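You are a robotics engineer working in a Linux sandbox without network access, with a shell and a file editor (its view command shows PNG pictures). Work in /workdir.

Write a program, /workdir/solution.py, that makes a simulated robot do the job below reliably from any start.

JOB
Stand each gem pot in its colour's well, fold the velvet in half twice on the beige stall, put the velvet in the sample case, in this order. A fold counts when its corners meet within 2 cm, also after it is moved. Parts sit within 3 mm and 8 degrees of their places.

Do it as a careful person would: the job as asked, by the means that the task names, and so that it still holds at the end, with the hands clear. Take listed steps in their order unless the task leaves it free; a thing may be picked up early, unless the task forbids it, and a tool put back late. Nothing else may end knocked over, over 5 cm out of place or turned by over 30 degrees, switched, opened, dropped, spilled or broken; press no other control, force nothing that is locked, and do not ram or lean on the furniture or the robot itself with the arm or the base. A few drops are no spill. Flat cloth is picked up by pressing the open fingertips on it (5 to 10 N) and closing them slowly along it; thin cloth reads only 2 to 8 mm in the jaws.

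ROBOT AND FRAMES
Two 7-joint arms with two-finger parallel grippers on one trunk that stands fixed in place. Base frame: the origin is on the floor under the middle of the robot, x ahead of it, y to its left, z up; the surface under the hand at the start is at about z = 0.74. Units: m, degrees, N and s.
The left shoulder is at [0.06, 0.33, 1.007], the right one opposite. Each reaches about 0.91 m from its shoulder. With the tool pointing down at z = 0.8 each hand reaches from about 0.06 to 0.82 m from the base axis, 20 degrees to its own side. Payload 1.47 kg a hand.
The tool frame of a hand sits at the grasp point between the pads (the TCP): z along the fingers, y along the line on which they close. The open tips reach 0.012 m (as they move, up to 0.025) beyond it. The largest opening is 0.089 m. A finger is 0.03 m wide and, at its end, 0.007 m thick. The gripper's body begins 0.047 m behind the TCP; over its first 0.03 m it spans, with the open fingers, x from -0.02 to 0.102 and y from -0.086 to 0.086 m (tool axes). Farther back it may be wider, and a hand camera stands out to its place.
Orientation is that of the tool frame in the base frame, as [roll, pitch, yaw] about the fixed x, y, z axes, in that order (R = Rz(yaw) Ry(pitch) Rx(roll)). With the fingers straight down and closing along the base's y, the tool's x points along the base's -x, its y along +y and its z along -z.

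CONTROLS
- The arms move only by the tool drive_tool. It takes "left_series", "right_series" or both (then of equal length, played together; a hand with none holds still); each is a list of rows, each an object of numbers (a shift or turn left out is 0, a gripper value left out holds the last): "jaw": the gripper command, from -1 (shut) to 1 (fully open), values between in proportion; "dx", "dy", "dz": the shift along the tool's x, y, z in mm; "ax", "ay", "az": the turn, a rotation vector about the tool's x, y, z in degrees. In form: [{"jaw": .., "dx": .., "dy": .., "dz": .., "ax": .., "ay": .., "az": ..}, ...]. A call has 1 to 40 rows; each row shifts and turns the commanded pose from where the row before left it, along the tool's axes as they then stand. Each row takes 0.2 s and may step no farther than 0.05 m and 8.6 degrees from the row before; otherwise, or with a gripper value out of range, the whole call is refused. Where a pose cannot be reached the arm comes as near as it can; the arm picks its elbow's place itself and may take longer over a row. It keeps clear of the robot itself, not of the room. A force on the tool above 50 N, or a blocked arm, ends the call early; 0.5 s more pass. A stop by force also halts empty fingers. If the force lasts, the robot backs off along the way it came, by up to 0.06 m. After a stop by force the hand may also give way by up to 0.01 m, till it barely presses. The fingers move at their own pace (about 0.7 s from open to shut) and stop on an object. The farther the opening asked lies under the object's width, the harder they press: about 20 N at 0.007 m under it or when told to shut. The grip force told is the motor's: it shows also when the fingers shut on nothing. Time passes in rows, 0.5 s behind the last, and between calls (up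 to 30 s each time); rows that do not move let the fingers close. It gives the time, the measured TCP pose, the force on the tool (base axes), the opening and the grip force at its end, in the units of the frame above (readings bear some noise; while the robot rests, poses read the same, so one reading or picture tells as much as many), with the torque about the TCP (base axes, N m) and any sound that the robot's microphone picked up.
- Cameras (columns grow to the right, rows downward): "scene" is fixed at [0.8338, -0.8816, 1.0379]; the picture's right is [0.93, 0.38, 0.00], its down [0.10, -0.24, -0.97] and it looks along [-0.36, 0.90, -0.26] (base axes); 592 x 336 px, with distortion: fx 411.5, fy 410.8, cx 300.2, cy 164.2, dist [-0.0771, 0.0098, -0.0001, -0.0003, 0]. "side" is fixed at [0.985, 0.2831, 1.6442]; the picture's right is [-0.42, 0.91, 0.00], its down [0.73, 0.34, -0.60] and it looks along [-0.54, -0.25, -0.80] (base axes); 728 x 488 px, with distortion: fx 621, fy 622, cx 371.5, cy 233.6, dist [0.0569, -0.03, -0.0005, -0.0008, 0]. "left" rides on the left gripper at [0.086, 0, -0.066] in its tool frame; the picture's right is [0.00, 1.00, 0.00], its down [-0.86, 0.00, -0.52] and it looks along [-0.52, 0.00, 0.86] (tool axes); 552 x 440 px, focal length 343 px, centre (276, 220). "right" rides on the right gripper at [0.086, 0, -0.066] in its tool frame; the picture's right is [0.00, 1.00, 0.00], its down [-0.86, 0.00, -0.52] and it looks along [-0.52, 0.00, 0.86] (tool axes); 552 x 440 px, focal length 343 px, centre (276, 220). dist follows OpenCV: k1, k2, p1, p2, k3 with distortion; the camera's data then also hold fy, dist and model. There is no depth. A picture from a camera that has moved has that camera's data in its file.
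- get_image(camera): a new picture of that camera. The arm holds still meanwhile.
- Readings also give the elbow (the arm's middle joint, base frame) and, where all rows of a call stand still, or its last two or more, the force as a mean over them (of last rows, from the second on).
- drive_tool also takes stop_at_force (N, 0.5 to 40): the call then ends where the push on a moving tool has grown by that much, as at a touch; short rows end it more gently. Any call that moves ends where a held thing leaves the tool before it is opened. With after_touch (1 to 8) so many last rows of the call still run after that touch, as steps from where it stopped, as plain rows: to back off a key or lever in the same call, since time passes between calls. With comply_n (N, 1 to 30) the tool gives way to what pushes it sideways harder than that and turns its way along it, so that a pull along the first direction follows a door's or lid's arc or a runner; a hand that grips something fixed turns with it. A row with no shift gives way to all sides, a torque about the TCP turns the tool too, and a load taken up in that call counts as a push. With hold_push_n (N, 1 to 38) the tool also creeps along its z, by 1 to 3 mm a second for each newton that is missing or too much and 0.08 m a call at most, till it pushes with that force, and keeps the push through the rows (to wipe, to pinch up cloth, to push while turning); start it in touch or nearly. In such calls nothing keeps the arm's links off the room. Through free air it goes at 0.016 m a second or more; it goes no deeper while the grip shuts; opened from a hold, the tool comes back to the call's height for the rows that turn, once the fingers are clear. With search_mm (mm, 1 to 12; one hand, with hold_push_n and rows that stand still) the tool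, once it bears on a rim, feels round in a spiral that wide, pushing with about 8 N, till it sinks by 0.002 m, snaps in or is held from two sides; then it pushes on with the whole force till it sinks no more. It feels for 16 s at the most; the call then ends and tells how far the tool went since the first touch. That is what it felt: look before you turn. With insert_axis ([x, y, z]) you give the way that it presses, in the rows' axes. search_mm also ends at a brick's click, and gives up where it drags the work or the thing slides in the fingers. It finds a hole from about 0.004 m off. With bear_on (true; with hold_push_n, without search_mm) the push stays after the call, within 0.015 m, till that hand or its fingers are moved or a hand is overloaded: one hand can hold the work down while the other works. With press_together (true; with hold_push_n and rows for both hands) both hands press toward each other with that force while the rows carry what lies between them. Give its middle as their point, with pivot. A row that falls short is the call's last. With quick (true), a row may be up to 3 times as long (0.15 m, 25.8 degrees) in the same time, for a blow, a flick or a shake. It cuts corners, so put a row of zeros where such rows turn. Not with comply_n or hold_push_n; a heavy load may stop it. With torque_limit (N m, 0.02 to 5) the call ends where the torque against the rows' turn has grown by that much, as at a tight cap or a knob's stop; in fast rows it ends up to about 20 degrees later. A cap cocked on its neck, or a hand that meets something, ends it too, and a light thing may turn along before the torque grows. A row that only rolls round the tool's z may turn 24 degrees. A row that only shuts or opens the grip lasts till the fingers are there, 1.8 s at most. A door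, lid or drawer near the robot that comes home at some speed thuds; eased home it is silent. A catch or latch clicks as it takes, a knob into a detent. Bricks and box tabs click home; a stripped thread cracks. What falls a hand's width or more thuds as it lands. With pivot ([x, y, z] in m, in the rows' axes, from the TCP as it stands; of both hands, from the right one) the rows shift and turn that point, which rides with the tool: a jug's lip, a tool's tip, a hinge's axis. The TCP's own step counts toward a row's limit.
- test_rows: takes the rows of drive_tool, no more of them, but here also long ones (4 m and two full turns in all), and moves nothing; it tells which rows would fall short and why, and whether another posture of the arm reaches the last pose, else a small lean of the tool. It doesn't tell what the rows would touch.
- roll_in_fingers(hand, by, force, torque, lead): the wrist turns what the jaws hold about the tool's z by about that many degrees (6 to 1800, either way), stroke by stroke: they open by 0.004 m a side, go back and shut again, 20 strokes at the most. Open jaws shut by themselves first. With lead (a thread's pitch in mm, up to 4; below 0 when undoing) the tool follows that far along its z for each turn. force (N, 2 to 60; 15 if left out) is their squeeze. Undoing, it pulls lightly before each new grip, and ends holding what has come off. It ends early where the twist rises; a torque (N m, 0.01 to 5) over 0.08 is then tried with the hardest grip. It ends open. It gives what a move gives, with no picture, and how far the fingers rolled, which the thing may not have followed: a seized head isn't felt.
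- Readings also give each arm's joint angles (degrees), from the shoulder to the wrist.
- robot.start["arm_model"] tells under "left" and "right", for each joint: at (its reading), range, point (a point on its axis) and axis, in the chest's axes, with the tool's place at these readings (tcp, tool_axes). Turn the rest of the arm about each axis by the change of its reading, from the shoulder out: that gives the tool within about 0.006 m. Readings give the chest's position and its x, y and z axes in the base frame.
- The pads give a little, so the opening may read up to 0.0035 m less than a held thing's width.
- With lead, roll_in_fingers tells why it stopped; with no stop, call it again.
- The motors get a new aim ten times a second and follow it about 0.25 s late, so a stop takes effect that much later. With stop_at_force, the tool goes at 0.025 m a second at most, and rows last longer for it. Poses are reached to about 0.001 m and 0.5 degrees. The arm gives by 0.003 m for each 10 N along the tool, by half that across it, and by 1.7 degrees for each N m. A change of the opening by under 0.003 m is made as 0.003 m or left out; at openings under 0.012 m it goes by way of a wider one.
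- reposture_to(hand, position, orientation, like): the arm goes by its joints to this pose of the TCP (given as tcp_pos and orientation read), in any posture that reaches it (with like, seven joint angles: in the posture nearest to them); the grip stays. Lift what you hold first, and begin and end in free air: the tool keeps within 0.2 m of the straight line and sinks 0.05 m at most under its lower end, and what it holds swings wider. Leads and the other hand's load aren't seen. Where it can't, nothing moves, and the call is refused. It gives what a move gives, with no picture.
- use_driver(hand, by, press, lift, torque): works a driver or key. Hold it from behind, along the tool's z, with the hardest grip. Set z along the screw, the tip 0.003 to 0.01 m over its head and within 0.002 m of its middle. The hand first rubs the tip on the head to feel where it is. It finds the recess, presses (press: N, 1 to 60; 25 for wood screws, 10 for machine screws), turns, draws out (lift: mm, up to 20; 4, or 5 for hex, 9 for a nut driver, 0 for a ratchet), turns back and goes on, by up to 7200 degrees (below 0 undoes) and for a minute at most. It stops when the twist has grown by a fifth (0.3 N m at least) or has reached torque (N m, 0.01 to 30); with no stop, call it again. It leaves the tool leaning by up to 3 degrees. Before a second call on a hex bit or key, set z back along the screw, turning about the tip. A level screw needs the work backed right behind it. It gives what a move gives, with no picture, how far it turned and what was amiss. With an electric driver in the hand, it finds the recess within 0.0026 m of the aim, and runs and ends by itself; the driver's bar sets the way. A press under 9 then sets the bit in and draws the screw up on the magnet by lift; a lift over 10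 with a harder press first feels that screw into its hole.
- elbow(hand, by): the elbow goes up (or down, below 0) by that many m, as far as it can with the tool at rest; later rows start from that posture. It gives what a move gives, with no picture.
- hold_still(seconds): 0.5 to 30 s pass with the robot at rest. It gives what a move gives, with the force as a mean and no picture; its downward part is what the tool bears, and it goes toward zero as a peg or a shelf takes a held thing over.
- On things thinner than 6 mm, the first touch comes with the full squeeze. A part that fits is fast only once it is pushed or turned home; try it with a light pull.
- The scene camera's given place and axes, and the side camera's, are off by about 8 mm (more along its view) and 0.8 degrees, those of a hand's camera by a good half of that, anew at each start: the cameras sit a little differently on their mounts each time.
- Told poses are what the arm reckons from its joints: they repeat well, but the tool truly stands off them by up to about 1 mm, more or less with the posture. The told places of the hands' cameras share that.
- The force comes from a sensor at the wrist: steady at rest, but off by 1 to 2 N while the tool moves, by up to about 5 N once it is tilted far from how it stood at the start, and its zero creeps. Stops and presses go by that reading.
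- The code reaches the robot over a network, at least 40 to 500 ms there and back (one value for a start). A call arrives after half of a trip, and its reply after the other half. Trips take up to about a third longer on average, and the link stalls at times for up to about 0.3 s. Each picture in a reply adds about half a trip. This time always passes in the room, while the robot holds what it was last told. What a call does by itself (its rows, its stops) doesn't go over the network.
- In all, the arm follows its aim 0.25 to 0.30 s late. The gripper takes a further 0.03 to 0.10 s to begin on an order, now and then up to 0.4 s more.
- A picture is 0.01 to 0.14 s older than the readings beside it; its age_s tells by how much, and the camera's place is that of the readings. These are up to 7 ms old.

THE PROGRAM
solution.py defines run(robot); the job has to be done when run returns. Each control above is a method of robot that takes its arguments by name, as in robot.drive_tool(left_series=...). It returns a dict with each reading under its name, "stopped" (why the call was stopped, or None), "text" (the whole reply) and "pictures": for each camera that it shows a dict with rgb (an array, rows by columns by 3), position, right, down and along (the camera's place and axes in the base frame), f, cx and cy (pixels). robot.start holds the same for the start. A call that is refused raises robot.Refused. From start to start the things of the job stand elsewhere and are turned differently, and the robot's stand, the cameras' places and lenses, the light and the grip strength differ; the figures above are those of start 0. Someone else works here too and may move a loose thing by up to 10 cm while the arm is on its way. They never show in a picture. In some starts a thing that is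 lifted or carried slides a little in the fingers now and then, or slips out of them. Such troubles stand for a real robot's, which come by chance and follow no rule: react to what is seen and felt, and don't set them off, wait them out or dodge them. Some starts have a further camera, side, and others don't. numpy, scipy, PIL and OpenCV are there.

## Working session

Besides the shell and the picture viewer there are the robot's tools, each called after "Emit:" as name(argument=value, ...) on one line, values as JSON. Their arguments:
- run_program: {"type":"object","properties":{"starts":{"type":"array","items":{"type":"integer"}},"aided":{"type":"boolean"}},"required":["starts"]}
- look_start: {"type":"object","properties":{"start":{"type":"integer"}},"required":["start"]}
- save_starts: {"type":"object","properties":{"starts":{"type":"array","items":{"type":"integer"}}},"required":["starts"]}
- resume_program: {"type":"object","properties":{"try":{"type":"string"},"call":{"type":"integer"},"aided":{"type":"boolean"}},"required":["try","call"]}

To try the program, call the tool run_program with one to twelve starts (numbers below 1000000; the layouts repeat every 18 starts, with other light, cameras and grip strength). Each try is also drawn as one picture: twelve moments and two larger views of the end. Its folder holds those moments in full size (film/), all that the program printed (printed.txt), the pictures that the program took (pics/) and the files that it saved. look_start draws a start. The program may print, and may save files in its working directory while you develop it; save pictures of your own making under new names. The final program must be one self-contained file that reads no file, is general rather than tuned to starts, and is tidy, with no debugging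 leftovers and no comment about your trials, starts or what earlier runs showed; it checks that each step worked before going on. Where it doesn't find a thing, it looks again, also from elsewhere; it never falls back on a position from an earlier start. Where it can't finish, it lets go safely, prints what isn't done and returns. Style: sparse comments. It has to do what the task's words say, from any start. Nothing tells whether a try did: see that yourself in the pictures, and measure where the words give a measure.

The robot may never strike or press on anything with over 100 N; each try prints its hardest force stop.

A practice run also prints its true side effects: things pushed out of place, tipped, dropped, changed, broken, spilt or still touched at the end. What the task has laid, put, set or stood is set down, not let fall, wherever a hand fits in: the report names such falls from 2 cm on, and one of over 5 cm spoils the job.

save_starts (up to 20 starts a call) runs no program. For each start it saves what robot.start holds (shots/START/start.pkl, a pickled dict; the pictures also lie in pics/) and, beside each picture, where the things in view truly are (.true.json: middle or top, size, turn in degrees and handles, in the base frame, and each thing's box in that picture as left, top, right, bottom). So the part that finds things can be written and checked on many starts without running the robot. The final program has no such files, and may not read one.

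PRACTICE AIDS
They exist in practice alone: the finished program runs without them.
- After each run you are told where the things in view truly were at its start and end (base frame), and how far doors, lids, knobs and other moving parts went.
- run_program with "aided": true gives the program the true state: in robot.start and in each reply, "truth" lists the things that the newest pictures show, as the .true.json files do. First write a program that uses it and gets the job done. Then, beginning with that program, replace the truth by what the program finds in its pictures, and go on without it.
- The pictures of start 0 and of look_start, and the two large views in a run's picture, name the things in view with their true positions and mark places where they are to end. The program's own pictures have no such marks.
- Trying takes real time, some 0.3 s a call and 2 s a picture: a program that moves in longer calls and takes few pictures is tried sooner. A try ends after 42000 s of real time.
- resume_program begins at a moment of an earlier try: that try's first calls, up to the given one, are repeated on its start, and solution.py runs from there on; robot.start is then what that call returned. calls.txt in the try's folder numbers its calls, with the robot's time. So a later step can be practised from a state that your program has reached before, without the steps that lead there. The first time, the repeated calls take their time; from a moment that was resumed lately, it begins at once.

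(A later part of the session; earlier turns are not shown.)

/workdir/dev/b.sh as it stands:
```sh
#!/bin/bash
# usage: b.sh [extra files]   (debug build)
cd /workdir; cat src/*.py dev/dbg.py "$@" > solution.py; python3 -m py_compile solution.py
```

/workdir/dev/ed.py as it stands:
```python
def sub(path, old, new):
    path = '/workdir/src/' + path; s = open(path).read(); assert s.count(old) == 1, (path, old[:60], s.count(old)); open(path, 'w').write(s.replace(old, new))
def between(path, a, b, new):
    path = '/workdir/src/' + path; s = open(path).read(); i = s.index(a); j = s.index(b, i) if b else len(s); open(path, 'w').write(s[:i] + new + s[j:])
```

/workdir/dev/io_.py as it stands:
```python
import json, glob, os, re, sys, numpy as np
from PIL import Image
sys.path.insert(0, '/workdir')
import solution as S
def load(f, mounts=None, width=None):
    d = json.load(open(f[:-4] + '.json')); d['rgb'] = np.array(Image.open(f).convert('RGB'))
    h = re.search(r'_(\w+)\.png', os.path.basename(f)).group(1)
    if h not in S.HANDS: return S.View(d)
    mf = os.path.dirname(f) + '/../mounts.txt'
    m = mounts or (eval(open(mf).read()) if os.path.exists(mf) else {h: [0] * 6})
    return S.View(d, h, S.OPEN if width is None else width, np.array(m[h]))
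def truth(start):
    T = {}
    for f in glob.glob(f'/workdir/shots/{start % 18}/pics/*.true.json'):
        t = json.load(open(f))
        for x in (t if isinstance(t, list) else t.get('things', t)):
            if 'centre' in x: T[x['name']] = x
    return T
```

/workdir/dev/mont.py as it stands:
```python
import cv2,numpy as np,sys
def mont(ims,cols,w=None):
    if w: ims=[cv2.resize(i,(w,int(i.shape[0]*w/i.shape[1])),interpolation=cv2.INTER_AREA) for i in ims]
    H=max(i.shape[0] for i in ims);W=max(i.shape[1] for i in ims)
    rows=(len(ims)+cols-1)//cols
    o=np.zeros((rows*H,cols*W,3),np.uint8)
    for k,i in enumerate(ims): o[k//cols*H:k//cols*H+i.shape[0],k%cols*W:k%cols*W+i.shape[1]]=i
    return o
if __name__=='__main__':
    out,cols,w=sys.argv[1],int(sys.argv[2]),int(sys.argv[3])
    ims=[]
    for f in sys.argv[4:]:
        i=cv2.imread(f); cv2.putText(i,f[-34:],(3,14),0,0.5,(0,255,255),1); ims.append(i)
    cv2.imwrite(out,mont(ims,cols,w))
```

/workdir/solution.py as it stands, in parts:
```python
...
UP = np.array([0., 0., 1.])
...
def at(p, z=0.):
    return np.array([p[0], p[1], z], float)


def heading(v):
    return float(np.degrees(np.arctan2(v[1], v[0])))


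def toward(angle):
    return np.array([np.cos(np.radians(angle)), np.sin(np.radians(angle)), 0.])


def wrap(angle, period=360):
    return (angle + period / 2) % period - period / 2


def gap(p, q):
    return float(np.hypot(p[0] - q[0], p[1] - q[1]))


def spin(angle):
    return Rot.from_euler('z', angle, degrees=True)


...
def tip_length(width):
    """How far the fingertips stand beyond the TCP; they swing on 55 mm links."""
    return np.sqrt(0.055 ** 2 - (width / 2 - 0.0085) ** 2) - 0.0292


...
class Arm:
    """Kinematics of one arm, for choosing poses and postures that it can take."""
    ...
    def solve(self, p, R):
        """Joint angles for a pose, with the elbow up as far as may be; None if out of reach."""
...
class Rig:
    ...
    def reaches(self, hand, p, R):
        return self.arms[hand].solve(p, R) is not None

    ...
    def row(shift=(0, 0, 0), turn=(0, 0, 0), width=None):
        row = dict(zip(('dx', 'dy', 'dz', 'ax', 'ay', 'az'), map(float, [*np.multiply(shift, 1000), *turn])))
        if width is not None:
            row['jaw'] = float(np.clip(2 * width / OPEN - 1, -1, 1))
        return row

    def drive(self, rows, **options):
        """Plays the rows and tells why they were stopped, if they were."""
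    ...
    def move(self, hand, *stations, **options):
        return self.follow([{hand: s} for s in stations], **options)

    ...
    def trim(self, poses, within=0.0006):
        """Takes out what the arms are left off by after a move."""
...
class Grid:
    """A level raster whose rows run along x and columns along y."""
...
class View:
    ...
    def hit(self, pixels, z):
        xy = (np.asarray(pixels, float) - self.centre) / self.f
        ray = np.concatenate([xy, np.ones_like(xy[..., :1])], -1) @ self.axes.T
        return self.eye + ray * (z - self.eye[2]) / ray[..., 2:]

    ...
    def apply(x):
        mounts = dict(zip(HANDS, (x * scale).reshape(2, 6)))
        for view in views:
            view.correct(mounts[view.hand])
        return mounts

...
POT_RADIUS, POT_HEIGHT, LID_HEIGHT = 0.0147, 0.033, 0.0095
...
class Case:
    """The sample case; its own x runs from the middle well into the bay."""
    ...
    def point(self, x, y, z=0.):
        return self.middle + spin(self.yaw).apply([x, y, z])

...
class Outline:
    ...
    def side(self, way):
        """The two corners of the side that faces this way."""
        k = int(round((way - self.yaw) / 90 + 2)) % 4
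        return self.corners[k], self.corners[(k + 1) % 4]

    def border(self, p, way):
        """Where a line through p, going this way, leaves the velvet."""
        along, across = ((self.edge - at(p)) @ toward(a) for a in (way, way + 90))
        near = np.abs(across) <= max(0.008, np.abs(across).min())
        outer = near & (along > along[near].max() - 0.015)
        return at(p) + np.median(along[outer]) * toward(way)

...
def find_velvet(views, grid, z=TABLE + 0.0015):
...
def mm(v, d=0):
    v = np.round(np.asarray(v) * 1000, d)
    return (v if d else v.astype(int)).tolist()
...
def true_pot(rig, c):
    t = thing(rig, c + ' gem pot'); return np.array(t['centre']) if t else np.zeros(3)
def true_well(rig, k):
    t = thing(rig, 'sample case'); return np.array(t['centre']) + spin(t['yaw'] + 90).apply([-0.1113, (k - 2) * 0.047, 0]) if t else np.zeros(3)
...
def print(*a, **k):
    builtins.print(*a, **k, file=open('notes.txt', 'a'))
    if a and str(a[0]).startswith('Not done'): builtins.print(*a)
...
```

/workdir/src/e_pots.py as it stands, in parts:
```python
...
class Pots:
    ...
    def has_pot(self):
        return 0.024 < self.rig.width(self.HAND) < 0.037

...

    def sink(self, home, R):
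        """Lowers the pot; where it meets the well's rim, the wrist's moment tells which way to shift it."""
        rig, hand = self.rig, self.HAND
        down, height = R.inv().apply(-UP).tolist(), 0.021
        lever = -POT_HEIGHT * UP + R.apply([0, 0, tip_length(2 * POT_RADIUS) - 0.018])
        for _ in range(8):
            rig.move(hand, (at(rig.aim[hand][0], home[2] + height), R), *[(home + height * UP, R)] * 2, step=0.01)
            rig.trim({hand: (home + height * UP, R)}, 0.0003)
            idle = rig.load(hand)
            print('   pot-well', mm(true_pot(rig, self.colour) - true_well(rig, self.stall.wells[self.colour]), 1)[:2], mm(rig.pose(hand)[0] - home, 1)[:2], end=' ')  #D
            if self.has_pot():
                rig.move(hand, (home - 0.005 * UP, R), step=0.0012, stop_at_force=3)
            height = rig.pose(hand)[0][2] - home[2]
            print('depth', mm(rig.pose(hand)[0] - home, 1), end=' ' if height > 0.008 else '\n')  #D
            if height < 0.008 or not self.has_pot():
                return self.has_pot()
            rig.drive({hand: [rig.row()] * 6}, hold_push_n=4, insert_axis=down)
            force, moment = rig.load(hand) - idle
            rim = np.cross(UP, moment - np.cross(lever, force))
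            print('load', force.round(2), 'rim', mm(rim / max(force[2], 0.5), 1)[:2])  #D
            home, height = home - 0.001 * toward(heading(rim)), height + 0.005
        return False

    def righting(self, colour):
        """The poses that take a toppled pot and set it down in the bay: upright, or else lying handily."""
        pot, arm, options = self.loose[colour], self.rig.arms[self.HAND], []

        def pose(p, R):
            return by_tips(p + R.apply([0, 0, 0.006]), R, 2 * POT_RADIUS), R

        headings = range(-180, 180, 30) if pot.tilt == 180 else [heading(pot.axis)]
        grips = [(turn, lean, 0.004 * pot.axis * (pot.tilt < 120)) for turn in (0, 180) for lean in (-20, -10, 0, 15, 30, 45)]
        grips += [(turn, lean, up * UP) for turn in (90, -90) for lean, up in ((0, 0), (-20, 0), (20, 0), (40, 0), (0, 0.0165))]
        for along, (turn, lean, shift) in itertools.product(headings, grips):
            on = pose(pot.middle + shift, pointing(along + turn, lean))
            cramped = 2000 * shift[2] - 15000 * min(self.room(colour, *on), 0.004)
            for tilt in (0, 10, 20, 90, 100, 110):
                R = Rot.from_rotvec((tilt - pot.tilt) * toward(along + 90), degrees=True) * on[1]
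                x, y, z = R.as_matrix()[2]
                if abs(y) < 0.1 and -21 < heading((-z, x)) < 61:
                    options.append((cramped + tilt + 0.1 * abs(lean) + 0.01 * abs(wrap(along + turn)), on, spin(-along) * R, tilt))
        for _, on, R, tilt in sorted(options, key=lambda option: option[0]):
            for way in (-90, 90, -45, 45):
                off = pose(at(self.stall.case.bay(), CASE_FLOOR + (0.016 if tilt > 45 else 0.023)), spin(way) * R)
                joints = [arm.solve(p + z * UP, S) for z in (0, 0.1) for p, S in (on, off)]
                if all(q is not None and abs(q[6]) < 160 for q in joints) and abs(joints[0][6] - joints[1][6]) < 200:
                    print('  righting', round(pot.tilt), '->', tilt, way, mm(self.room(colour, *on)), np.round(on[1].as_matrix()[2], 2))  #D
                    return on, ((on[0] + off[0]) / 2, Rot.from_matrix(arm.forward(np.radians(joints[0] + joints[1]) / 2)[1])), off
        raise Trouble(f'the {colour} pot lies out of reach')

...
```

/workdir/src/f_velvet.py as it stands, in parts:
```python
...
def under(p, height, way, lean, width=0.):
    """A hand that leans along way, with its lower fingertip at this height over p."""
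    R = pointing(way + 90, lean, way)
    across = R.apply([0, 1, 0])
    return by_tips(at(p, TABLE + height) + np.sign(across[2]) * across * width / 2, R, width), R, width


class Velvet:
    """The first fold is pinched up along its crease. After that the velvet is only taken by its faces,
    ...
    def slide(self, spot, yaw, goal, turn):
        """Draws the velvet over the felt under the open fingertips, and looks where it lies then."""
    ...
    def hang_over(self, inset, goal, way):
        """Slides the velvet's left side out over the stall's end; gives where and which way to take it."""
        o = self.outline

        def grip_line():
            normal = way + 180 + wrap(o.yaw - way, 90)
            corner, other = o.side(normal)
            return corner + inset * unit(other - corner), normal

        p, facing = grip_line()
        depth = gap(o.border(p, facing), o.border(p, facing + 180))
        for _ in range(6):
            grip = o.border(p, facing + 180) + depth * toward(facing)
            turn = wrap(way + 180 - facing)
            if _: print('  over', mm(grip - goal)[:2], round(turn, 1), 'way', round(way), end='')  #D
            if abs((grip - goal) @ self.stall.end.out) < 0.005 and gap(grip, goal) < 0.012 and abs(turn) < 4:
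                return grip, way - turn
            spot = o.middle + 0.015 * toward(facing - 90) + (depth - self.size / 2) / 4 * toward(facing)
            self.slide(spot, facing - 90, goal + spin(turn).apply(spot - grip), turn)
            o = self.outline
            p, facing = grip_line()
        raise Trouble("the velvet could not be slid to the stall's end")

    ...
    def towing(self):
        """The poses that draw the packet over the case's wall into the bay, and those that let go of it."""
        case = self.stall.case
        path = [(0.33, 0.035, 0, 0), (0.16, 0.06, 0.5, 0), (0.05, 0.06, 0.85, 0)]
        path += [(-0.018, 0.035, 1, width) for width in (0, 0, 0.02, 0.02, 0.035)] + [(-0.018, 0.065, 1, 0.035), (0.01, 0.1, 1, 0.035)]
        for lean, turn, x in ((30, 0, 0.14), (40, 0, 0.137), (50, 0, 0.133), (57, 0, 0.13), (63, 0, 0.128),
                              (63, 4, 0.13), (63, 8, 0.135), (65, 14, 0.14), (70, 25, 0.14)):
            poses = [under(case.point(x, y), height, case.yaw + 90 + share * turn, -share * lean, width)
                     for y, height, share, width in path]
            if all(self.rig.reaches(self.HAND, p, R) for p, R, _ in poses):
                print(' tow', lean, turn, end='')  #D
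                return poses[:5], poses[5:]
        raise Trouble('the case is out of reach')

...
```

```bash
cd /workdir && cat $(ls -d runs/* | tail -1)/notes.txt
```

```text
['left_mean force', 'right_tcp_pos', 'right_orientation', 'right_wrist_force', 'right_mean force', 'right_moment', 'right_width', 'right_grasp_force', 'right_joint angles', 'right_elbow']
[1.3, 0.0, 0.0]
[[0.0, 0.2, 0.3], [-0.03, 0.01, 0.0]]
[[0.0, 0.2, 0.3], [-0.03, 0.0, 0.0]]
[[0.0, 0.1, 0.3], [-0.02, 0.0, 0.0]]
[[0.0, 0.2, 0.2], [-0.03, 0.0, 0.0]]
(2, 0)  z [2.2, 0.4, 11.8] [-0.3, 0.1, 0.1] rim*N [42, 6]  z [2.2, 0.5, 11.7] [-2.6, -0.4, 4.6] rim*N [105, 6]  z [2.0, 0.5, 11.5] [-2.6, -0.4, 4.6] rim*N [105, 16]
(0, -2)  z [0.3, -1.2, 10.9] [-0.3, 0.7, 0.3] rim*N [42, -78]  z [0.6, -0.8, 10.5] [-0.9, 2.0, 4.5] rim*N [46, -141]  z [0.6, -1.1, -0.1] [-1.8, -0.2, 6.4] rim*N [-47, 8]
(-2, 1)  z [-1.6, 0.8, 11.5] [-0.1, -0.1, -0.1] rim*N [24, -26]  z [-1.5, 0.6, 11.3] [-0.6, -1.8, 3.7] rim*N [24, 43]  z [-1.3, 0.4, 11.1] [-1.4, -2.0, 5.7] rim*N [7, 51]
(0, 3.5)  z [0.6, 3.4, 11.6] [-0.2, -0.1, 0.5] rim*N [28, 4]  z [0.8, 3.3, 11.5] [-0.3, 0.7, 3.9] rim*N [-18, 72]  z [0.8, 3.2, 11.5] [0.8, -0.3, 3.6] rim*N [-22, 82]
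(-3.5, 0)  z [-3.8, 0.6, 11.9] [0.0, -0.2, 0.3] rim*N [10, 38]  z [-3.3, 0.7, 11.9] [-0.7, 0.7, 3.9] rim*N [-32, -8]  z [-3.2, 0.5, 11.6] [-1.3, 0.6, 6.0] rim*N [-57, -14]
(2.5, -2.5)  z [1.7, -2.4, 11.3] [-0.2, 0.1, 0.0] rim*N [28, -4]  z [1.6, -2.3, 11.3] [-2.4, -0.3, 4.6] rim*N [77, -18]  z [1.5, -2.2, 11.2] [-2.3, -0.2, 4.4] rim*N [53, -2]
(5, 0)  z [5.7, -0.3, 11.7] [-0.4, -0.1, 0.8] rim*N [36, 44]  z [5.8, -0.4, 11.6] [-0.6, 0.7, 3.9] rim*N [84, 12]  z [5.9, -0.6, 11.7] [-0.3, -0.2, 5.5] rim*N [92, -32]
(0, -5)  z [0.1, -4.8, 11.8] [-0.1, 0.3, 0.6] rim*N [-6, -52]  z [0.5, -4.4, 11.7] [-0.5, -0.8, 4.0] rim*N [0, -88]  z [0.9, -4.6, 11.7] [0.6, 0.1, 3.3] rim*N [-14, -94]
(1.2, 0)  z [1.4, 0.0, 10.9] [0.0, -0.1, 0.1] rim*N [30, -6]  z [1.4, 0.0, 10.8] [-2.3, -0.5, 4.7] rim*N [73, 10]  z [1.4, -0.1, 10.8] [-2.1, -0.5, 4.6] rim*N [25, -10]
(0, 1.2)  z [-0.4, 0.4, 11.0] [-0.1, -0.1, 0.3] rim*N [24, -36]  z [-0.4, 0.2, 10.8] [-0.5, -1.5, 3.8] rim*N [10, 1]  z [-0.2, 0.0, 10.6] [-0.6, -1.6, 3.7] rim*N [24, 5]
(-1.2, 0)  z [-0.8, 0.2, 10.8] [0.5, -0.4, 0.4] rim*N [20, 26]  z [-1.1, 0.8, 4.5] [0.4, -0.2, 0.4] rim*N [14, -2]  z [-0.7, 0.4, -0.1] [-0.6, 0.4, 4.0] rim*N [4, 54]
(0, -1.2)  z [0.5, -0.9, 10.6] [-0.1, 0.0, 0.3] rim*N [4, 0]  z [0.3, -0.8, 10.5] [-2.2, -0.3, 4.7] rim*N [39, -8]  z [0.2, -0.7, 10.3] [-3.3, -0.3, 6.9] rim*N [54, -38]
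time: 228.2
left_tcp_pos: [0.3601, 0.5497, 0.9905]
left_orientation: [180.0, -0.1, 60.0]
left_wrist_force: [0.0, 0.4, 0.0]
left_mean force: [-0.03, 0.36, -0.04]
left_moment: [-0.07, -0.01, 0.0]
left_width: 0.0888
left_grasp_force: 0.0
left_joint angles: [-33.6, -19.8, -2.3, 132.9, -0.9, 66.8, 24.6]
left_elbow: [0.017, 0.3044, 1.2999]
right_tcp_pos: [0.4858, -0.2585, 0.7965]
right_orientation: [179.8, -0.3, -90.5]
right_wrist_force: [-3.1, 0.0, 6.9]
right_mean force: [-2.32, -0.03, 4.95]
right_moment: [-0.11, 0.1, -0.01]
right_width: 0.03
right_grasp_force: 24.3
right_joint angles: [14.0, 10.1, -4.3, 136.4, 0.8, 33.8, 99.5]
right_elbow: [0.161, -0.3089, 1.286]
right joints allow a turn about the tool's z of: [80.0, -320.0]
chest position: [-0.0003, 0.0001, 1.007]
chest axes: [[1.0, 0.0, 0.0002], [0.0, 1.0, -0.0001], [-0.0002, 0.0001, 1.0]]
```

```bash
cd /workdir/dev && cat ed.py && cat > e18.py <<'E'
from ed import *
between('../src/e_pots.py', "    def sink(self", "    def righting(self", '''    def sink(self, home, R):
        """Lowers the pot; where it meets the well's rim, the wrist's moment tells which way to shift it."""
        rig, hand = self.rig, self.HAND
        lever = -POT_HEIGHT * UP + R.apply([0, 0, tip_length(2 * POT_RADIUS) - 0.018])
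        height = 0.016
        for _ in range(10):
            above = home + (height + 0.005) * UP, R
            rig.move(hand, (at(rig.aim[hand][0], above[0][2]), R), above, above, step=0.01)
            rig.trim({hand: above}, 0.0003)
            idle = rig.load(hand)
            print('   pot-well', mm(true_pot(rig, self.colour) - true_well(rig, self.stall.wells[self.colour]), 1)[:2], end=' ')  #D
            if self.has_pot():
                rig.move(hand, (home - 0.005 * UP, R), step=0.0012, stop_at_force=3)
            if self.has_pot():
                rig.drive({hand: [rig.row()] * 12}, hold_push_n=5, insert_axis=R.inv().apply(-UP).tolist())
            height = rig.pose(hand)[0][2] - home[2]
            print('depth', mm(rig.pose(hand)[0] - home, 1), end=' ' if height > 0.008 else '\\n')  #D
            if height < 0.008 or not self.has_pot():
                return self.has_pot()
            force, moment = rig.load(hand) - idle
            rim = np.cross(UP, moment - np.cross(lever, force))
            print('load', force.round(2), 'rim', mm(rim)[:2])  #D
            home = home - 0.0009 * toward(heading(rim))
        return False

''')
sub('../src/f_velvet.py', '''        for _ in range(6):
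            grip = o.border(p, facing + 180) + depth * toward(facing)
            turn = wrap(way + 180 - facing)
            if _: print('  over', mm(grip - goal)[:2], round(turn, 1), 'way', round(way), end='')  #D
            if abs((grip - goal) @ self.stall.end.out) < 0.005 and gap(grip, goal) < 0.012 and abs(turn) < 4:
                return grip, way - turn
            spot = o.middle + 0.015 * toward(facing - 90) + (depth - self.size / 2) / 4 * toward(facing)
            self.slide(spot, facing - 90, goal + spin(turn).apply(spot - grip), turn)
            o = self.outline
''', '''        flat = flanks()
        for attempt in range(8):
            grip = o.border(p, facing + 180) + depth * toward(facing)
            turn = wrap(way + 180 - facing)
            if attempt: print('  over', mm(grip - goal)[:2], round(turn, 1), 'short', mm(flat - flanks()), end='')  #D
            rucked = attempt < 4 and flanks() < flat - 0.02
            if rucked:
                spot = o.middle - (depth / 2 - 0.07) * toward(facing)
                self.slide(spot, facing - 90, spot - 0.06 * toward(facing), 0)
            elif abs((grip - goal) @ self.stall.end.out) > 0.005 or gap(grip, goal) > 0.012 or abs(turn) > 4:
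                spot = o.middle + 0.015 * toward(facing - 90) + (depth - self.size / 2) / 4 * toward(facing)
                self.slide(spot, facing - 90, goal + spin(turn).apply(spot - grip), turn)
            else:
                return grip, way - turn
            o = self.outline
''')
sub('../src/f_velvet.py', '''        p, facing = grip_line()
        depth =''', '''        def flanks():
            return sum(gap(*o.side(way + turn)) for turn in (90, -90))

        p, facing = grip_line()
        depth =''')
between('../src/f_velvet.py', "        path = [(0.33, 0.035, 0, 0)", "            if all(self.rig.reaches(self.HAND, p, R) for p, R, _ in poses):", '''        for lean, turn, x, end in ((30, 0, 0.143, -0.028), (40, 0, 0.138, -0.022), (50, 0, 0.135, -0.016), (54, 3, 0.132, -0.013),
                                   (54, 7, 0.13, -0.012), (54, 11, 0.131, -0.012), (56, 16, 0.134, -0.014), (60, 25, 0.14, -0.018)):
            path = [(0.33, 0.035, 0, 0), (0.16, 0.06, 0.5, 0), (0.05, 0.06, 0.85, 0)]
            path += [(end + width / 5, 0.035, 1, width) for width in (0, 0, 0.02, 0.02, 0.035)]
            path += [(end + 0.007, 0.065, 1, 0.035), (end + 0.03, 0.1, 1, 0.035)]
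            poses = [under(case.point(x, y), height, case.yaw + 90 + share * turn, -share * lean, width)
                     for y, height, share, width in path]
''')
E
python3 e18.py && cd .. && dev/b.sh && sed -n '/def towing/,/def put_in_case/p' src/f_velvet.py && cd dev && cat > t_tow.py <<'E'
from io_ import *
import pickle, types
from solution import *
S.print = builtins.print
for s in (0, 11, 5, 17, 2, 12, 7):
    st = pickle.load(open(f'/workdir/shots/{s}/start.pkl', 'rb'))
    arm = Arm(st['arm_model']['left'], np.array(st['chest position']))
    for d in ((0, 0, 0), (.003, -.003, 0), (.03, -.03, 0)):
        c = np.array(truth(s)['sample case']['centre']); case = Case(c + (-0.1113, 0, 0) + d, 0)
        V = Velvet.__new__(Velvet); V.stall = types.SimpleNamespace(case=case); V.rig = types.SimpleNamespace(reaches=lambda h, p, R: arm.solve(p, R) is not None)
        try: V.towing()
        except Trouble: builtins.print(' X', end='')
    builtins.print()
E
python3 t_tow.py
```

```text
def sub(path, old, new):
    path = '/workdir/src/' + path; s = open(path).read(); assert s.count(old) == 1, (path, old[:60], s.count(old)); open(path, 'w').write(s.replace(old, new))
def between(path, a, b, new):
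    path = '/workdir/src/' + path; s = open(path).read(); i = s.index(a); j = s.index(b, i) if b else len(s); open(path, 'w').write(s[:i] + new + s[j:])
    def towing(self):
        """The poses that draw the packet over the case's wall into the bay, and those that let go of it."""
        case = self.stall.case
        for lean, turn, x, end in ((30, 0, 0.143, -0.028), (40, 0, 0.138, -0.022), (50, 0, 0.135, -0.016), (54, 3, 0.132, -0.013),
                                   (54, 7, 0.13, -0.012), (54, 11, 0.131, -0.012), (56, 16, 0.134, -0.014), (60, 25, 0.14, -0.018)):
            path = [(0.33, 0.035, 0, 0), (0.16, 0.06, 0.5, 0), (0.05, 0.06, 0.85, 0)]
            path += [(end + width / 5, 0.035, 1, width) for width in (0, 0, 0.02, 0.02, 0.035)]
            path += [(end + 0.007, 0.065, 1, 0.035), (end + 0.03, 0.1, 1, 0.035)]
            poses = [under(case.point(x, y), height, case.yaw + 90 + share * turn, -share * lean, width)
                     for y, height, share, width in path]
            if all(self.rig.reaches(self.HAND, p, R) for p, R, _ in poses):
                print(' tow', lean, turn, end='')  #D
                return poses[:5], poses[5:]
        raise Trouble('the case is out of reach')

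    def put_in_case(self):
 tow 54 7 tow 54 7 X
 tow 54 3 tow 54 7 X
 tow 50 0 tow 50 0 tow 54 11
 tow 40 0 tow 40 0 tow 50 0
 tow 40 0 tow 40 0 tow 50 0
 tow 30 0 tow 30 0 tow 40 0
 tow 40 0 tow 40 0 tow 50 0
```

Emit:
run_program(starts=[108,119,21,34,128,140,151,163], aided=true)

```text
start 108: the program ran to its end; ended at 465 s after 214 calls; force stops 0; side effects: none; picture: runs/052_start108/film.png
truly, at the start (base frame, m): red gem pot middle [0.438, -0.116, 0.757], turned 13.0 degrees; yellow gem pot middle [0.518, -0.004, 0.757], turned 174.0 degrees; green gem pot middle [0.558, -0.113, 0.757], turned 95.0 degrees; blue gem pot middle [0.67, -0.032, 0.757], turned -133.0 degrees; black gem pot middle [0.489, -0.057, 0.757], turned 158.0 degrees; velvet middle [0.636, 0.237, 0.74], its own corners [[0.438, 0.367, 0.741], [0.506, 0.05, 0.741], [0.823, 0.112, 0.742], [0.755, 0.428, 0.741]], 100% lying open; beige stall top [0.735, 0.01, 0.74], turned -90.0 degrees; sample case top [0.63, -0.305, 0.746], turned -90.0 degrees; sample case middle [0.598, -0.305, 0.755], turned -90.0 degrees
truly, at the end (base frame, m): red gem pot middle [0.488, -0.21, 0.763], turned 13.0 degrees; yellow gem pot middle [0.488, -0.258, 0.763], turned 174.0 degrees; green gem pot middle [0.488, -0.304, 0.763], turned 95.0 degrees; blue gem pot middle [0.487, -0.351, 0.763], turned -133.0 degrees; black gem pot middle [0.488, -0.398, 0.763], turned -156.0 degrees; velvet middle [0.624, -0.293, 0.75], its own corners [[0.541, -0.216, 0.752], [0.544, -0.229, 0.747], [0.541, -0.222, 0.748], [0.546, -0.219, 0.749]], 27% lying open; beige stall top [0.735, 0.01, 0.74], turned -90.0 degrees; sample case top [0.63, -0.305, 0.746], turned -90.0 degrees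; sample case middle [0.598, -0.305, 0.755], turned -90.0 degrees

start 119: the program ran to its end; ended at 431 s after 189 calls; force stops 0; side effects: none; picture: runs/052_start119/film.png
truly, at the start (base frame, m): red gem pot middle [0.476, -0.143, 0.757], turned 96.0 degrees; yellow gem pot middle [0.624, -0.115, 0.757], turned 88.0 degrees; green gem pot middle [0.696, -0.133, 0.757], turned -112.0 degrees; blue gem pot middle [0.484, -0.072, 0.757], turned 152.0 degrees; black gem pot middle [0.414, -0.119, 0.757], turned -70.0 degrees; velvet middle [0.598, 0.193, 0.74], its own corners [[0.482, 0.399, 0.741], [0.397, 0.087, 0.741], [0.707, -0.004, 0.742], [0.792, 0.308, 0.741]], 100% lying open; beige stall top [0.685, -0.04, 0.74], turned -90.0 degrees; sample case top [0.58, -0.355, 0.746], turned -90.0 degrees; sample case middle [0.548, -0.355, 0.755], turned -90.0 degrees
truly, at the end (base frame, m): red gem pot middle [0.438, -0.26, 0.763], turned 96.0 degrees; yellow gem pot middle [0.437, -0.308, 0.763], turned 88.0 degrees; green gem pot middle [0.437, -0.355, 0.763], turned -116.0 degrees; blue gem pot middle [0.438, -0.402, 0.763], turned 153.0 degrees; black gem pot middle [0.438, -0.449, 0.763], turned -70.0 degrees; velvet middle [0.572, -0.35, 0.75], its own corners [[0.485, -0.276, 0.752], [0.492, -0.286, 0.747], [0.487, -0.282, 0.748], [0.492, -0.278, 0.749]], 26% lying open; beige stall top [0.685, -0.04, 0.74], turned -90.0 degrees; sample case top [0.58, -0.355, 0.746], turned -90.0 degrees; sample case middle [0.548, -0.355, 0.755], turned -90.0 degrees

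start 21: the program ran to its end; ended at 448 s after 192 calls; force stops 0; side effects: none; picture: runs/052_start21/film.png
truly, at the start (base frame, m): red gem pot middle [0.69, -0.01, 0.757], turned -22.0 degrees; yellow gem pot middle [0.434, -0.118, 0.757], turned -145.0 degrees; green gem pot middle [0.633, -0.008, 0.757], turned -17.0 degrees; blue gem pot middle [0.638, -0.117, 0.757], turned 22.0 degrees; black gem pot middle [0.579, -0.045, 0.757], turned 1.0 degrees; velvet middle [0.672, 0.196, 0.74], its own corners [[0.459, 0.299, 0.741], [0.568, -0.006, 0.741], [0.874, 0.097, 0.742], [0.765, 0.401, 0.741]], 100% lying open; beige stall top [0.735, 0.01, 0.74], turned -90.0 degrees; sample case top [0.63, -0.305, 0.746], turned -90.0 degrees; sample case middle [0.598, -0.305, 0.755], turned -90.0 degrees
truly, at the end (base frame, m): red gem pot middle [0.487, -0.211, 0.763], turned -82.0 degrees; yellow gem pot middle [0.487, -0.258, 0.763], turned -145.0 degrees; green gem pot middle [0.488, -0.304, 0.763], turned -17.0 degrees; blue gem pot middle [0.488, -0.352, 0.763], turned 22.0 degrees; black gem pot middle [0.488, -0.399, 0.763], turned 15.0 degrees; velvet middle [0.615, -0.296, 0.75], its own corners [[0.539, -0.213, 0.751], [0.541, -0.225, 0.747], [0.538, -0.218, 0.748], [0.543, -0.219, 0.749]], 26% lying open; beige stall top [0.735, 0.01, 0.74], turned -90.0 degrees; sample case top [0.63, -0.305, 0.746], turned -90.0 degrees; sample case middle [0.598, -0.305, 0.755], turned -90.0 degrees

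start 34: the program ran to its end; ended at 444 s after 197 calls; force stops 0; side effects: none; picture: runs/052_start34/film.png
truly, at the start (base frame, m): red gem pot middle [0.765, -0.116, 0.757], turned 177.0 degrees; yellow gem pot middle [0.702, -0.055, 0.757], turned -60.0 degrees; green gem pot middle [0.598, -0.038, 0.757], turned -23.0 degrees; blue gem pot middle [0.571, -0.097, 0.757], turned -174.0 degrees; black gem pot middle [0.5, -0.081, 0.757], turned 59.0 degrees; velvet middle [0.617, 0.24, 0.74], its own corners [[0.425, 0.378, 0.741], [0.479, 0.059, 0.741], [0.799, 0.108, 0.742], [0.744, 0.426, 0.741]], 100% lying open; beige stall top [0.735, 0.01, 0.74], turned -90.0 degrees; sample case top [0.63, -0.305, 0.746], turned -90.0 degrees; sample case middle [0.598, -0.305, 0.755], turned -90.0 degrees
truly, at the end (base frame, m): red gem pot middle [0.487, -0.212, 0.763], turned 87.0 degrees; yellow gem pot middle [0.487, -0.258, 0.763], turned -105.0 degrees; green gem pot middle [0.488, -0.305, 0.763], turned -23.0 degrees; blue gem pot middle [0.488, -0.352, 0.763], turned -174.0 degrees; black gem pot middle [0.487, -0.4, 0.763], turned 58.0 degrees; velvet middle [0.621, -0.291, 0.75], its own corners [[0.532, -0.217, 0.752], [0.542, -0.23, 0.747], [0.538, -0.225, 0.748], [0.537, -0.219, 0.749]], 26% lying open; beige stall top [0.735, 0.01, 0.74], turned -90.0 degrees; sample case top [0.63, -0.305, 0.746], turned -90.0 degrees; sample case middle [0.598, -0.305, 0.755], turned -90.0 degrees

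start 128: the program ran to its end; ended at 472 s after 201 calls; force stops 0; side effects: none; picture: runs/052_start128/film.png
truly, at the start (base frame, m): red gem pot middle [0.62, -0.119, 0.757], turned -50.0 degrees; yellow gem pot middle [0.426, -0.132, 0.757], turned -62.0 degrees; green gem pot middle [0.451, 0.004, 0.757], turned -163.0 degrees; blue gem pot middle [0.722, -0.057, 0.757], turned -49.0 degrees; black gem pot middle [0.51, -0.049, 0.757], turned 79.0 degrees; velvet middle [0.549, 0.227, 0.74], its own corners [[0.398, 0.408, 0.741], [0.371, 0.086, 0.741], [0.693, 0.053, 0.742], [0.719, 0.376, 0.741]], 100% lying open; beige stall top [0.635, 0.01, 0.74], turned -90.0 degrees; sample case top [0.53, -0.305, 0.746], turned -90.0 degrees; sample case middle [0.498, -0.305, 0.755], turned -90.0 degrees
truly, at the end (base frame, m): red gem pot middle [0.388, -0.211, 0.763], turned -50.0 degrees; yellow gem pot middle [0.388, -0.257, 0.763], turned -63.0 degrees; green gem pot middle [0.386, -0.304, 0.763], turned -160.0 degrees; blue gem pot middle [0.387, -0.351, 0.763], turned -110.0 degrees; black gem pot middle [0.387, -0.399, 0.763], turned 79.0 degrees; velvet middle [0.528, -0.298, 0.75], its own corners [[0.445, -0.218, 0.752], [0.453, -0.229, 0.747], [0.451, -0.224, 0.748], [0.45, -0.221, 0.749]], 27% lying open; beige stall top [0.635, 0.01, 0.74], turned -90.0 degrees; sample case top [0.53, -0.305, 0.746], turned -90.0 degrees; sample case middle [0.498, -0.305, 0.755], turned -90.0 degrees

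start 140: the program ran to its end; ended at 389 s after 186 calls; force stops 0; side effects: none; picture: runs/052_start140/film.png
truly, at the start (base frame, m): red gem pot middle [0.548, -0.095, 0.757], turned -148.0 degrees; yellow gem pot middle [0.379, -0.052, 0.757], turned 45.0 degrees; green gem pot middle [0.478, 0.017, 0.757], turned -8.0 degrees; blue gem pot middle [0.395, 0.032, 0.757], turned 175.0 degrees; black gem pot middle [0.573, -0.002, 0.757], turned -45.0 degrees; velvet middle [0.469, 0.314, 0.74], its own corners [[0.378, 0.532, 0.741], [0.257, 0.232, 0.741], [0.554, 0.105, 0.742], [0.675, 0.405, 0.741]], 100% lying open; beige stall top [0.585, 0.06, 0.74], turned -90.0 degrees; sample case top [0.48, -0.255, 0.746], turned -90.0 degrees; sample case middle [0.448, -0.255, 0.755], turned -90.0 degrees
truly, at the end (base frame, m): red gem pot middle [0.337, -0.161, 0.763], turned -148.0 degrees; yellow gem pot middle [0.337, -0.207, 0.763], turned 45.0 degrees; green gem pot middle [0.338, -0.254, 0.763], turned -8.0 degrees; blue gem pot middle [0.337, -0.301, 0.763], turned 174.0 degrees; black gem pot middle [0.338, -0.348, 0.763], turned -45.0 degrees; velvet middle [0.485, -0.253, 0.75], its own corners [[0.405, -0.173, 0.751], [0.409, -0.183, 0.747], [0.406, -0.178, 0.748], [0.409, -0.177, 0.749]], 26% lying open; beige stall top [0.585, 0.06, 0.74], turned -90.0 degrees; sample case top [0.48, -0.255, 0.746], turned -90.0 degrees; sample case middle [0.448, -0.255, 0.755], turned -90.0 degrees

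start 151: the program ran to its end; ended at 419 s after 188 calls; force stops 0; side effects: none; picture: runs/052_start151/film.png
truly, at the start (base frame, m): red gem pot middle [0.553, -0.074, 0.757], turned -138.0 degrees; yellow gem pot middle [0.466, -0.109, 0.757], turned 13.0 degrees; green gem pot middle [0.491, -0.2, 0.757], turned -8.0 degrees; blue gem pot middle [0.371, -0.101, 0.757], turned 75.0 degrees; black gem pot middle [0.612, -0.199, 0.757], turned -77.0 degrees; velvet middle [0.481, 0.211, 0.74], its own corners [[0.383, 0.426, 0.741], [0.272, 0.122, 0.741], [0.573, 0.005, 0.741], [0.684, 0.309, 0.741]], 100% lying open; beige stall top [0.585, -0.04, 0.74], turned -90.0 degrees; sample case top [0.48, -0.355, 0.746], turned -90.0 degrees; sample case middle [0.448, -0.355, 0.755], turned -90.0 degrees
truly, at the end (base frame, m): red gem pot middle [0.338, -0.261, 0.763], turned -138.0 degrees; yellow gem pot middle [0.337, -0.307, 0.763], turned 13.0 degrees; green gem pot middle [0.338, -0.354, 0.763], turned -8.0 degrees; blue gem pot middle [0.338, -0.401, 0.763], turned 75.0 degrees; black gem pot middle [0.338, -0.448, 0.763], turned -78.0 degrees; velvet middle [0.475, -0.351, 0.75], its own corners [[0.388, -0.277, 0.751], [0.394, -0.289, 0.747], [0.389, -0.284, 0.748], [0.392, -0.283, 0.749]], 26% lying open; beige stall top [0.585, -0.04, 0.74], turned -90.0 degrees; sample case top [0.48, -0.355, 0.746], turned -90.0 degrees; sample case middle [0.448, -0.355, 0.755], turned -90.0 degrees

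start 163: the program ran to its end; ended at 446 s after 197 calls; force stops 0; side effects: none; picture: runs/052_start163/film.png
truly, at the start (base frame, m): red gem pot middle [0.37, -0.108, 0.757], turned 71.0 degrees; yellow gem pot middle [0.388, -0.017, 0.757], turned 141.0 degrees; green gem pot middle [0.284, -0.004, 0.757], turned -135.0 degrees; blue gem pot middle [0.645, -0.116, 0.757], turned -135.0 degrees; black gem pot middle [0.588, -0.078, 0.757], turned 169.0 degrees; velvet middle [0.49, 0.246, 0.74], its own corners [[0.351, 0.437, 0.741], [0.303, 0.117, 0.741], [0.622, 0.063, 0.742], [0.669, 0.383, 0.741]], 100% lying open; beige stall top [0.585, 0.01, 0.74], turned -90.0 degrees; sample case top [0.48, -0.305, 0.746], turned -90.0 degrees; sample case middle [0.448, -0.305, 0.755], turned -90.0 degrees
truly, at the end (base frame, m): red gem pot middle [0.338, -0.21, 0.763], turned 71.0 degrees; yellow gem pot middle [0.338, -0.258, 0.763], turned 141.0 degrees; green gem pot middle [0.338, -0.305, 0.763], turned -136.0 degrees; blue gem pot middle [0.338, -0.351, 0.763], turned -135.0 degrees; black gem pot middle [0.338, -0.399, 0.763], turned 170.0 degrees; velvet middle [0.486, -0.303, 0.75], its own corners [[0.4, -0.224, 0.752], [0.413, -0.232, 0.747], [0.413, -0.228, 0.748], [0.406, -0.227, 0.749]], 27% lying open; beige stall top [0.585, 0.01, 0.74], turned -90.0 degrees; sample case top [0.48, -0.305, 0.746], turned -90.0 degrees; sample case middle [0.448, -0.305, 0.755], turned -90.0 degrees
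```

```bash
cd /workdir; ls runs/052_start108; cat > dev/n.sh <<'E'
#!/bin/bash
# condensed notes of a batch
cd /workdir
for r in runs/$1_*; do echo "=== $r  inserts: $(grep -o 'pot-well' $r/notes.txt | wc -l)"; cat $r/printed.txt; grep -v '^rims\|^   pot-well\|^   carried.* case (\|^[a-z]* -*[0-9]* [0-9]* lid .* \(1.0\|0.9[0-9]*\|0.8[0-9]*\) moved' $r/notes.txt | sed 's/   STOP [0-9.]* stopped in row 4 (left hand): the held thing left the tool; the commanded pose is now the measured one//; s/; the commanded pose is now the measured one//' | cut -c1-260; done
E
chmod +x dev/n.sh; dev/n.sh 052
```

```text
calls.txt
film
film.png
log.txt
mounts.txt
notes.txt
pics
printed.txt
solution.py
=== runs/052_start108  inserts: 7
   cand [462, -12, 774] 0.81 tilt 14 share 0.72
  fit black [461, -12, 755] tilt 14 to 1 share 0 | err [-2, 1, -2] [1, 1, -1] true tilt 0 yaw 158.0
   red 1.2 0.72   yellow 0.8 0.88   green 1.2 0.78   blue 0.5 0.72   black 1.7 0.59
  open [322, 316, 320, 316] [1, 0, 0] 0.2
  widths [2.0, 2.4] | free o[-1,-1] l[-6,-6] top 16
  fold 1 [320, 157, 326, 155] 319 1.0
  slant 50  over [0, 0] 0.9 short 12 took 2.4 24.8 true [[72, 26], [72, -296], [72, -302], [73, 20]] mov [73, 22] rest [70, -303] taken -90.8 across -90.4
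 | free s[3,-4,2,0] t[1,1,1,-2] SP 9 top 31
  fold 2 [152, 158, 159, 169] 319 1.01
 tow 54 7  slant 55
  over [-2, -3] -0.6 short -1 took 11.6 24.9 | near s[-5,6,-1,1] t[1,1,2,-3] SP 12
 tow 54 7 | free s[-6,8,1,-3] t[2,-1,2,-3] SP 14 top 37
  fold 2 [163, 163, 151, 158] 319 1.03
  in bay [81, 97] [-91, -75]
=== runs/052_start119  inserts: 6
   red 1.1 0.76   yellow 0.4 0.99   green 0.3 0.79   blue 1.2 0.82   black 0.8 0.67
  open [321, 320, 320, 319] [1, 1, 0] 0.1
  widths [1.9, 1.9] | free o[-1,-1] l[-5,-5] top 16
  fold 1 [319, 157, 324, 157] 319 1.0
  slant 55  over [-3, -1] 0.5 short 11 took 2.5 25.9 true [[74, 25], [75, -298], [74, -303], [73, 20]] mov [75, 20] rest [72, -304] taken -90.5 across -90.4
 | free s[3,-4,1,1] t[-1,3,2,-4] SP 10 top 31
  fold 2 [155, 156, 161, 170] 319 1.02
 tow 54 3  slant 55  over [-3, -1] -0.1 short 0 took 11.5 26.0 | near s[-5,4,0,0] t[0,3,3,-5] SP 11
 tow 54 3 | free s[-5,5,1,-3] t[4,-3,2,-3] SP 13 top 34
  fold 2 [164, 164, 149, 162] 319 1.03
  in bay [82, 91] [-97, -84]
=== runs/052_start128  inserts: 5
green -90 0 lid [-64.6, 36.4] 0.0 moved 7
   cand [522, -37, 762] 0.91 tilt 2 share 0.98
  fit green [522, -35, 756] tilt 2 to 123 share 0 | err [1, 0, -1] [0, 0, -1] true tilt 0 yaw -160.0
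   cand [522, -36, 762] 0.96 tilt 0 share 0.95
  fit green [521, -35, 755] tilt 0 to 0 share 0 | err [0, 0, -2] [0, 0, -1] true tilt 0 yaw -160.0
   red 1.4 0.73   yellow 1.1 0.95   green 0.8 0.93   blue 0.6 0.83   black 0.7 0.67
  open [321, 320, 320, 320] [0, 0, 0] 0.0
  widths [2.0, 2.0] | free o[0,0] l[-5,-5] top 16
  fold 1 [309, 157, 326, 154] 319 1.0
  slant 55  over [-1, -2] 1.1 short 1 took 2.4 21.8 true [[70, 24], [69, -299], [69, -304], [70, 19]] mov [71, 21] rest [68, -305] taken -91.1 across -90.5
 | free s[3,-4,1,0] t[0,1,1,-3] SP 9 top 29
  fold 2 [153, 157, 162, 168] 319 1.01
 tow 40 0  slant 55  over [-2, -3] -0.9 short 1 took 3.2 20.7 | near s[-4,4,0,-1] t[2,0,1,-3] SP 9
 tow 40 0 | free s[-5,6,1,-2] t[5,-3,-1,0] SP 14 top 29
  fold 2 [162, 168, 157, 160] 319 1.04
  in bay [84, 90] [-86, -77]
=== runs/052_start140  inserts: 6
   red 1.8 0.79   yellow 0.6 0.92   green 0.8 0.9   blue 0.9 0.84   black 1.4 0.7
  open [320, 319, 320, 319] [0, 1, 0] -0.1
  widths [2.0, 2.0] | free o[0,0] l[-5,-5] top 16
  fold 1 [319, 156, 324, 153] 317 1.0
  slant 55  over [0, -1] 0.5 short 14 took 2.4 27.2 true [[71, 27], [74, -296], [73, -301], [72, 21]] mov [73, 22] rest [72, -302] taken -90.5 across -90.1
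 | free s[1,-4,2,0] t[0,2,1,-3] SP 7 top 29
  fold 2 [154, 157, 157, 169] 317 1.02
 tow 30 0  slant 55  over [-2, -2] -0.1 short 0 took 12.1 23.6 | near s[-4,4,-2,1] t[-2,2,2,-3] SP 10
 tow 30 0 | free s[-5,5,0,-1] t[2,-2,1,-2] SP 11 top 34
  fold 2 [162, 164, 150, 159] 317 1.01
  in bay [91, 83] [-76, -82]
=== runs/052_start151  inserts: 6
   red 1.5 0.73   yellow 0.7 0.88   green 1.6 0.71   blue 1.6 0.69   black 2.2 0.61
  open [320, 319, 320, 319] [-1, 0, 0] -0.1
  widths [2.0, 2.0] | free o[-2,-1] l[-6,-6] top 16
  fold 1 [320, 157, 326, 156] 319 1.0
  slant 55  over [-3, 0] 0.2 short 12 took 2.4 27.8 true [[72, 24], [76, -298], [75, -304], [72, 19]] mov [73, 23] rest [75, -303] taken -89.8 across -89.7
 | free s[1,-2,3,-1] t[-1,2,1,-2] SP 7 top 30
  fold 2 [155, 156, 160, 171] 319 1.03
 tow 40 0  slant 55  over [1, -1] 1.6 short 2 took 12.0 24.1 | near s[-2,3,-2,1] t[0,1,1,-2] SP 7
 tow 40 0 | free s[-6,6,1,0] t[3,-3,2,-1] SP 14 top 33
  fold 2 [163, 164, 149, 160] 319 1.01
  in bay [86, 90] [-92, -86]
=== runs/052_start163  inserts: 5
green -90 0 lid [3.7, 57.5] 0.0 moved 9
   cand [273, -69, 762] 0.85 tilt 2 share 0.96
  fit green [274, -67, 756] tilt 2 to 98 share 0 | err [1, 0, -1] [0, 0, -1] true tilt 0 yaw -135.0
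   cand [273, -66, 756] 0.71 tilt 1 share 0.8
  fit green [273, -67, 756] tilt 1 to 4 share 0 | err [0, 0, -1] [0, 0, -1] true tilt 0 yaw -135.0
   red 0.8 0.68   yellow 0.7 0.87   green 0.6 0.93   blue 1.2 0.82   black 0.5 0.66
  open [324, 320, 322, 321] [-2, 0, 0] 0.1
  widths [1.9, 1.9] | free o[-1,-1] l[-6,-5] top 16
  fold 1 [319, 158, 327, 151] 320 1.0
  slant 55  over [0, 2] 0.5 short 14 took 2.2 28.3 true [[69, 25], [73, -297], [71, -302], [69, 20]] mov [65, 25] rest [71, -302] taken -90.5 across -88.9
 | free s[2,-3,2,-1] t[3,0,-2,0] SP 8 top 31
   refused left [304, 410, 902] it found no way there; nothing moved
  fold 2 [151, 162, 161, 172] 320 1.03
 tow 30 0  slant 55  over [2, -2] 1.2 short 0 took 3.3 28.4 | near s[-4,4,-1,0] t[3,-1,-3,0] SP 10
 tow 30 0 | free s[-4,4,0,-1] t[8,-5,-5,2] SP 16 top 26
  fold 2 [162, 167, 152, 173] 320 1.06
  in bay [92, 84] [-82, -84]
=== runs/052_start21  inserts: 5
   red 0.7 0.7   yellow 0.6 0.93   green 0.9 0.92   blue 1.5 0.84   black 0.8 0.7
  open [321, 318, 318, 319] [1, -1, 0] 0.1
  widths [2.0, 2.0] | free o[-4,0] l[-6,-6] top 16
  fold 1 [321, 158, 326, 158] 320 1.0
  slant 50  over [-7, -2] -0.6 short 10 took 2.3 28.0 true [[75, 24], [78, -299], [78, -304], [73, 18]] mov [74, 22] rest [78, -303] taken -89.1 across -89.4
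 | free s[1,-3,3,-1] t[0,1,1,-3] SP 6 top 29
  fold 2 [155, 157, 160, 168] 320 1.02
 tow 54 3  slant 55  over [-3, -2] 0.9 short 5 took 12.3 24.2 | near s[-1,2,-3,1] t[0,2,2,-4] SP 7
 tow 54 3 | free s[-6,6,-1,0] t[1,-1,2,-3] SP 13 top 34
  fold 2 [156, 164, 151, 161] 320 1.01
  in bay [69, 94] [-99, -74]
=== runs/052_start34  inserts: 5
   red 1.0 0.7   yellow 1.0 0.84   green 0.8 0.97   blue 1.9 0.7   black 0.5 0.67
  open [320, 319, 320, 317] [0, 0, 0] 0.0
  widths [2.1, 2.1] | free o[-2,0] l[-4,-4] top 16
  fold 1 [318, 157, 324, 156] 319 1.0
  slant 50
  over [-4, -1] 0.1 short 14 took 2.5 28.3 true [[73, 26], [76, -297], [75, -301], [72, 21]] mov [72, 21] rest [74, -302] taken -90.1 across -89.6
 | free s[5,-5,-1,1] t[0,1,1,-1] SP 12 top 30
  fold 2 [147, 159, 161, 170] 319 1.01
 tow 54 7  slant 55  over [0, -2] 0.4 short -3 took 4.0 7.9 | near s[-4,5,1,-2] t[3,0,0,-2] SP 11
 tow 54 7 | free s[-6,7,2,-4] t[5,-5,-1,0] SP 17 top 29
  fold 2 [163, 168, 158, 161] 319 1.04
  in bay [81, 104] [-100, -74]
```

```bash
cd /workdir/dev && cat > t_acr.py <<'E'
from io_ import *
from solution import *
from builtins import print
import pickle
rows = []
for r in sorted(glob.glob('/workdir/runs/050*') + glob.glob('/workdir/runs/052*')):
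    n = open(r + '/notes.txt').read()
    T = np.array(eval(re.search(r'true (\[\[.*?\]\])', n).group(1))) / 1000
    O = []
    for f in sorted(glob.glob(r + '/pics/*_left.png'))[-13:]:
        v = load(f)
        if abs(v.told[1].as_matrix()[2, 0]) > 0.3: continue
        o = S.find_velvet([v], S.Grid(v.hit(v.centre, .74), 0.32, 0.001))
        if o and o.whole and 0.04 < o.area < 0.07: O.append(o)
    rows.append((r[-9:], T, O[0], O[-1]))
pickle.dump(rows, open('acr.pkl', 'wb'))
E
python3 t_acr.py; cat > t_acr2.py <<'E'
from io_ import *
from solution import *
from builtins import print
import pickle
def corner(o, a, b, inset=0.018):
    c = [c for c in o.side(a) if any(np.allclose(c, d) for d in o.side(b))][0]
    a, b = (w + wrap(o.yaw - w, 90) for w in (a, b))
    p = c - inset * (toward(a) + toward(b))
    return o.border(p, a) + o.border(p, b) - p
E = []
for name, T, a, b in pickle.load(open('acr.pkl', 'rb')):
    true = heading(T[1] + T[2] - T[0] - T[3])
    free, crease = (np.subtract(*a.side(w)) for w in (0, 180))
    old = heading(spin(heading(np.subtract(*b.side(180))) - heading(crease)).apply(free))
    f2 = corner(a, 0, -90) - corner(a, 0, 90); c2 = corner(a, 180, -90) - corner(a, 180, 90)
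    new = heading(f2) + heading(corner(b, 180, -90) - corner(b, 180, 90)) - heading(c2)
    direct = heading(corner(b, 0, -90) - corner(b, 0, 90))
    direct2 = heading(corner(b, 0, -90, .03) - corner(b, 0, 90, .03))
    L = np.linalg.norm(T[1] + T[2] - T[0] - T[3]) / 2
    e = [old - true, new - true, direct - true, direct2 - true, 1000 * (np.linalg.norm(free) - L), 1000 * (np.linalg.norm(f2) - L), 1000 * (np.linalg.norm(c2) - L)]
    print(name, np.round(e, 1)); 
    if 'start11' != name[-7:]: E.append(e)
print(np.mean(E, 0).round(2), np.std(E, 0).round(2))
E
python3 t_acr2.py; cd ..; python3 dev/mont.py /tmp/m.png 3 552 $(ls runs/052_start128/pics/*_left.png | tail -8 | head -3) $(ls runs/052_start163/pics/*_left.png | tail -8 | head -3)
```

```text
50_start0 [ 0.9  0.8  0.6  0.6  2.6  2.5 -2.4]
0_start10 [-0.8 -0.5 -0.9 -1.   6.   4.5 -1.6]
0_start11 [ 0.1 -0.1 -0.6 -0.8 14.2 13.   7.3]
0_start16 [ 0.5 -0.1 -0.6 -0.6  4.6  3.8 -2.7]
0_start17 [ 0.3  0.2 -0.1 -0.2  4.7  3.7 -1.5]
50_start3 [-0.  -0.2 -0.7 -0.7  4.6  3.5 -3. ]
50_start5 [ 0.1 -0.3 -0.6 -0.6  3.8  2.8 -2.5]
50_start7 [-0.7 -0.5 -0.9 -0.9  2.5  1.8 -3.9]
_start108 [-0.   0.  -0.4 -0.4  3.7  2.7 -3.1]
_start119 [-0.4 -0.4 -0.6 -0.6  2.6  0.8 -4.1]
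_start128 [ 6.2  5.9  5.9  5.9  2.8  1.2 -4.8]
_start140 [-0.3 -0.3 -0.8 -0.8  1.1  0.4 -4.9]
_start151 [-0.  -0.2 -0.4 -0.6  3.2  2.  -3.9]
_start163 [ 0.2 -0.3 -0.7 -1.   6.5  4.2 -3.1]
2_start21 [ 0.1  0.2 -0.  -0.1  3.2  2.7 -1.8]
2_start34 [ 0.2 -0.2 -0.5 -0.5  2.2  1.2 -2.8]
[ 0.41  0.27 -0.05 -0.11  3.58  2.51 -3.08] [1.6  1.54 1.63 1.64 1.4  1.22 1.02]
```

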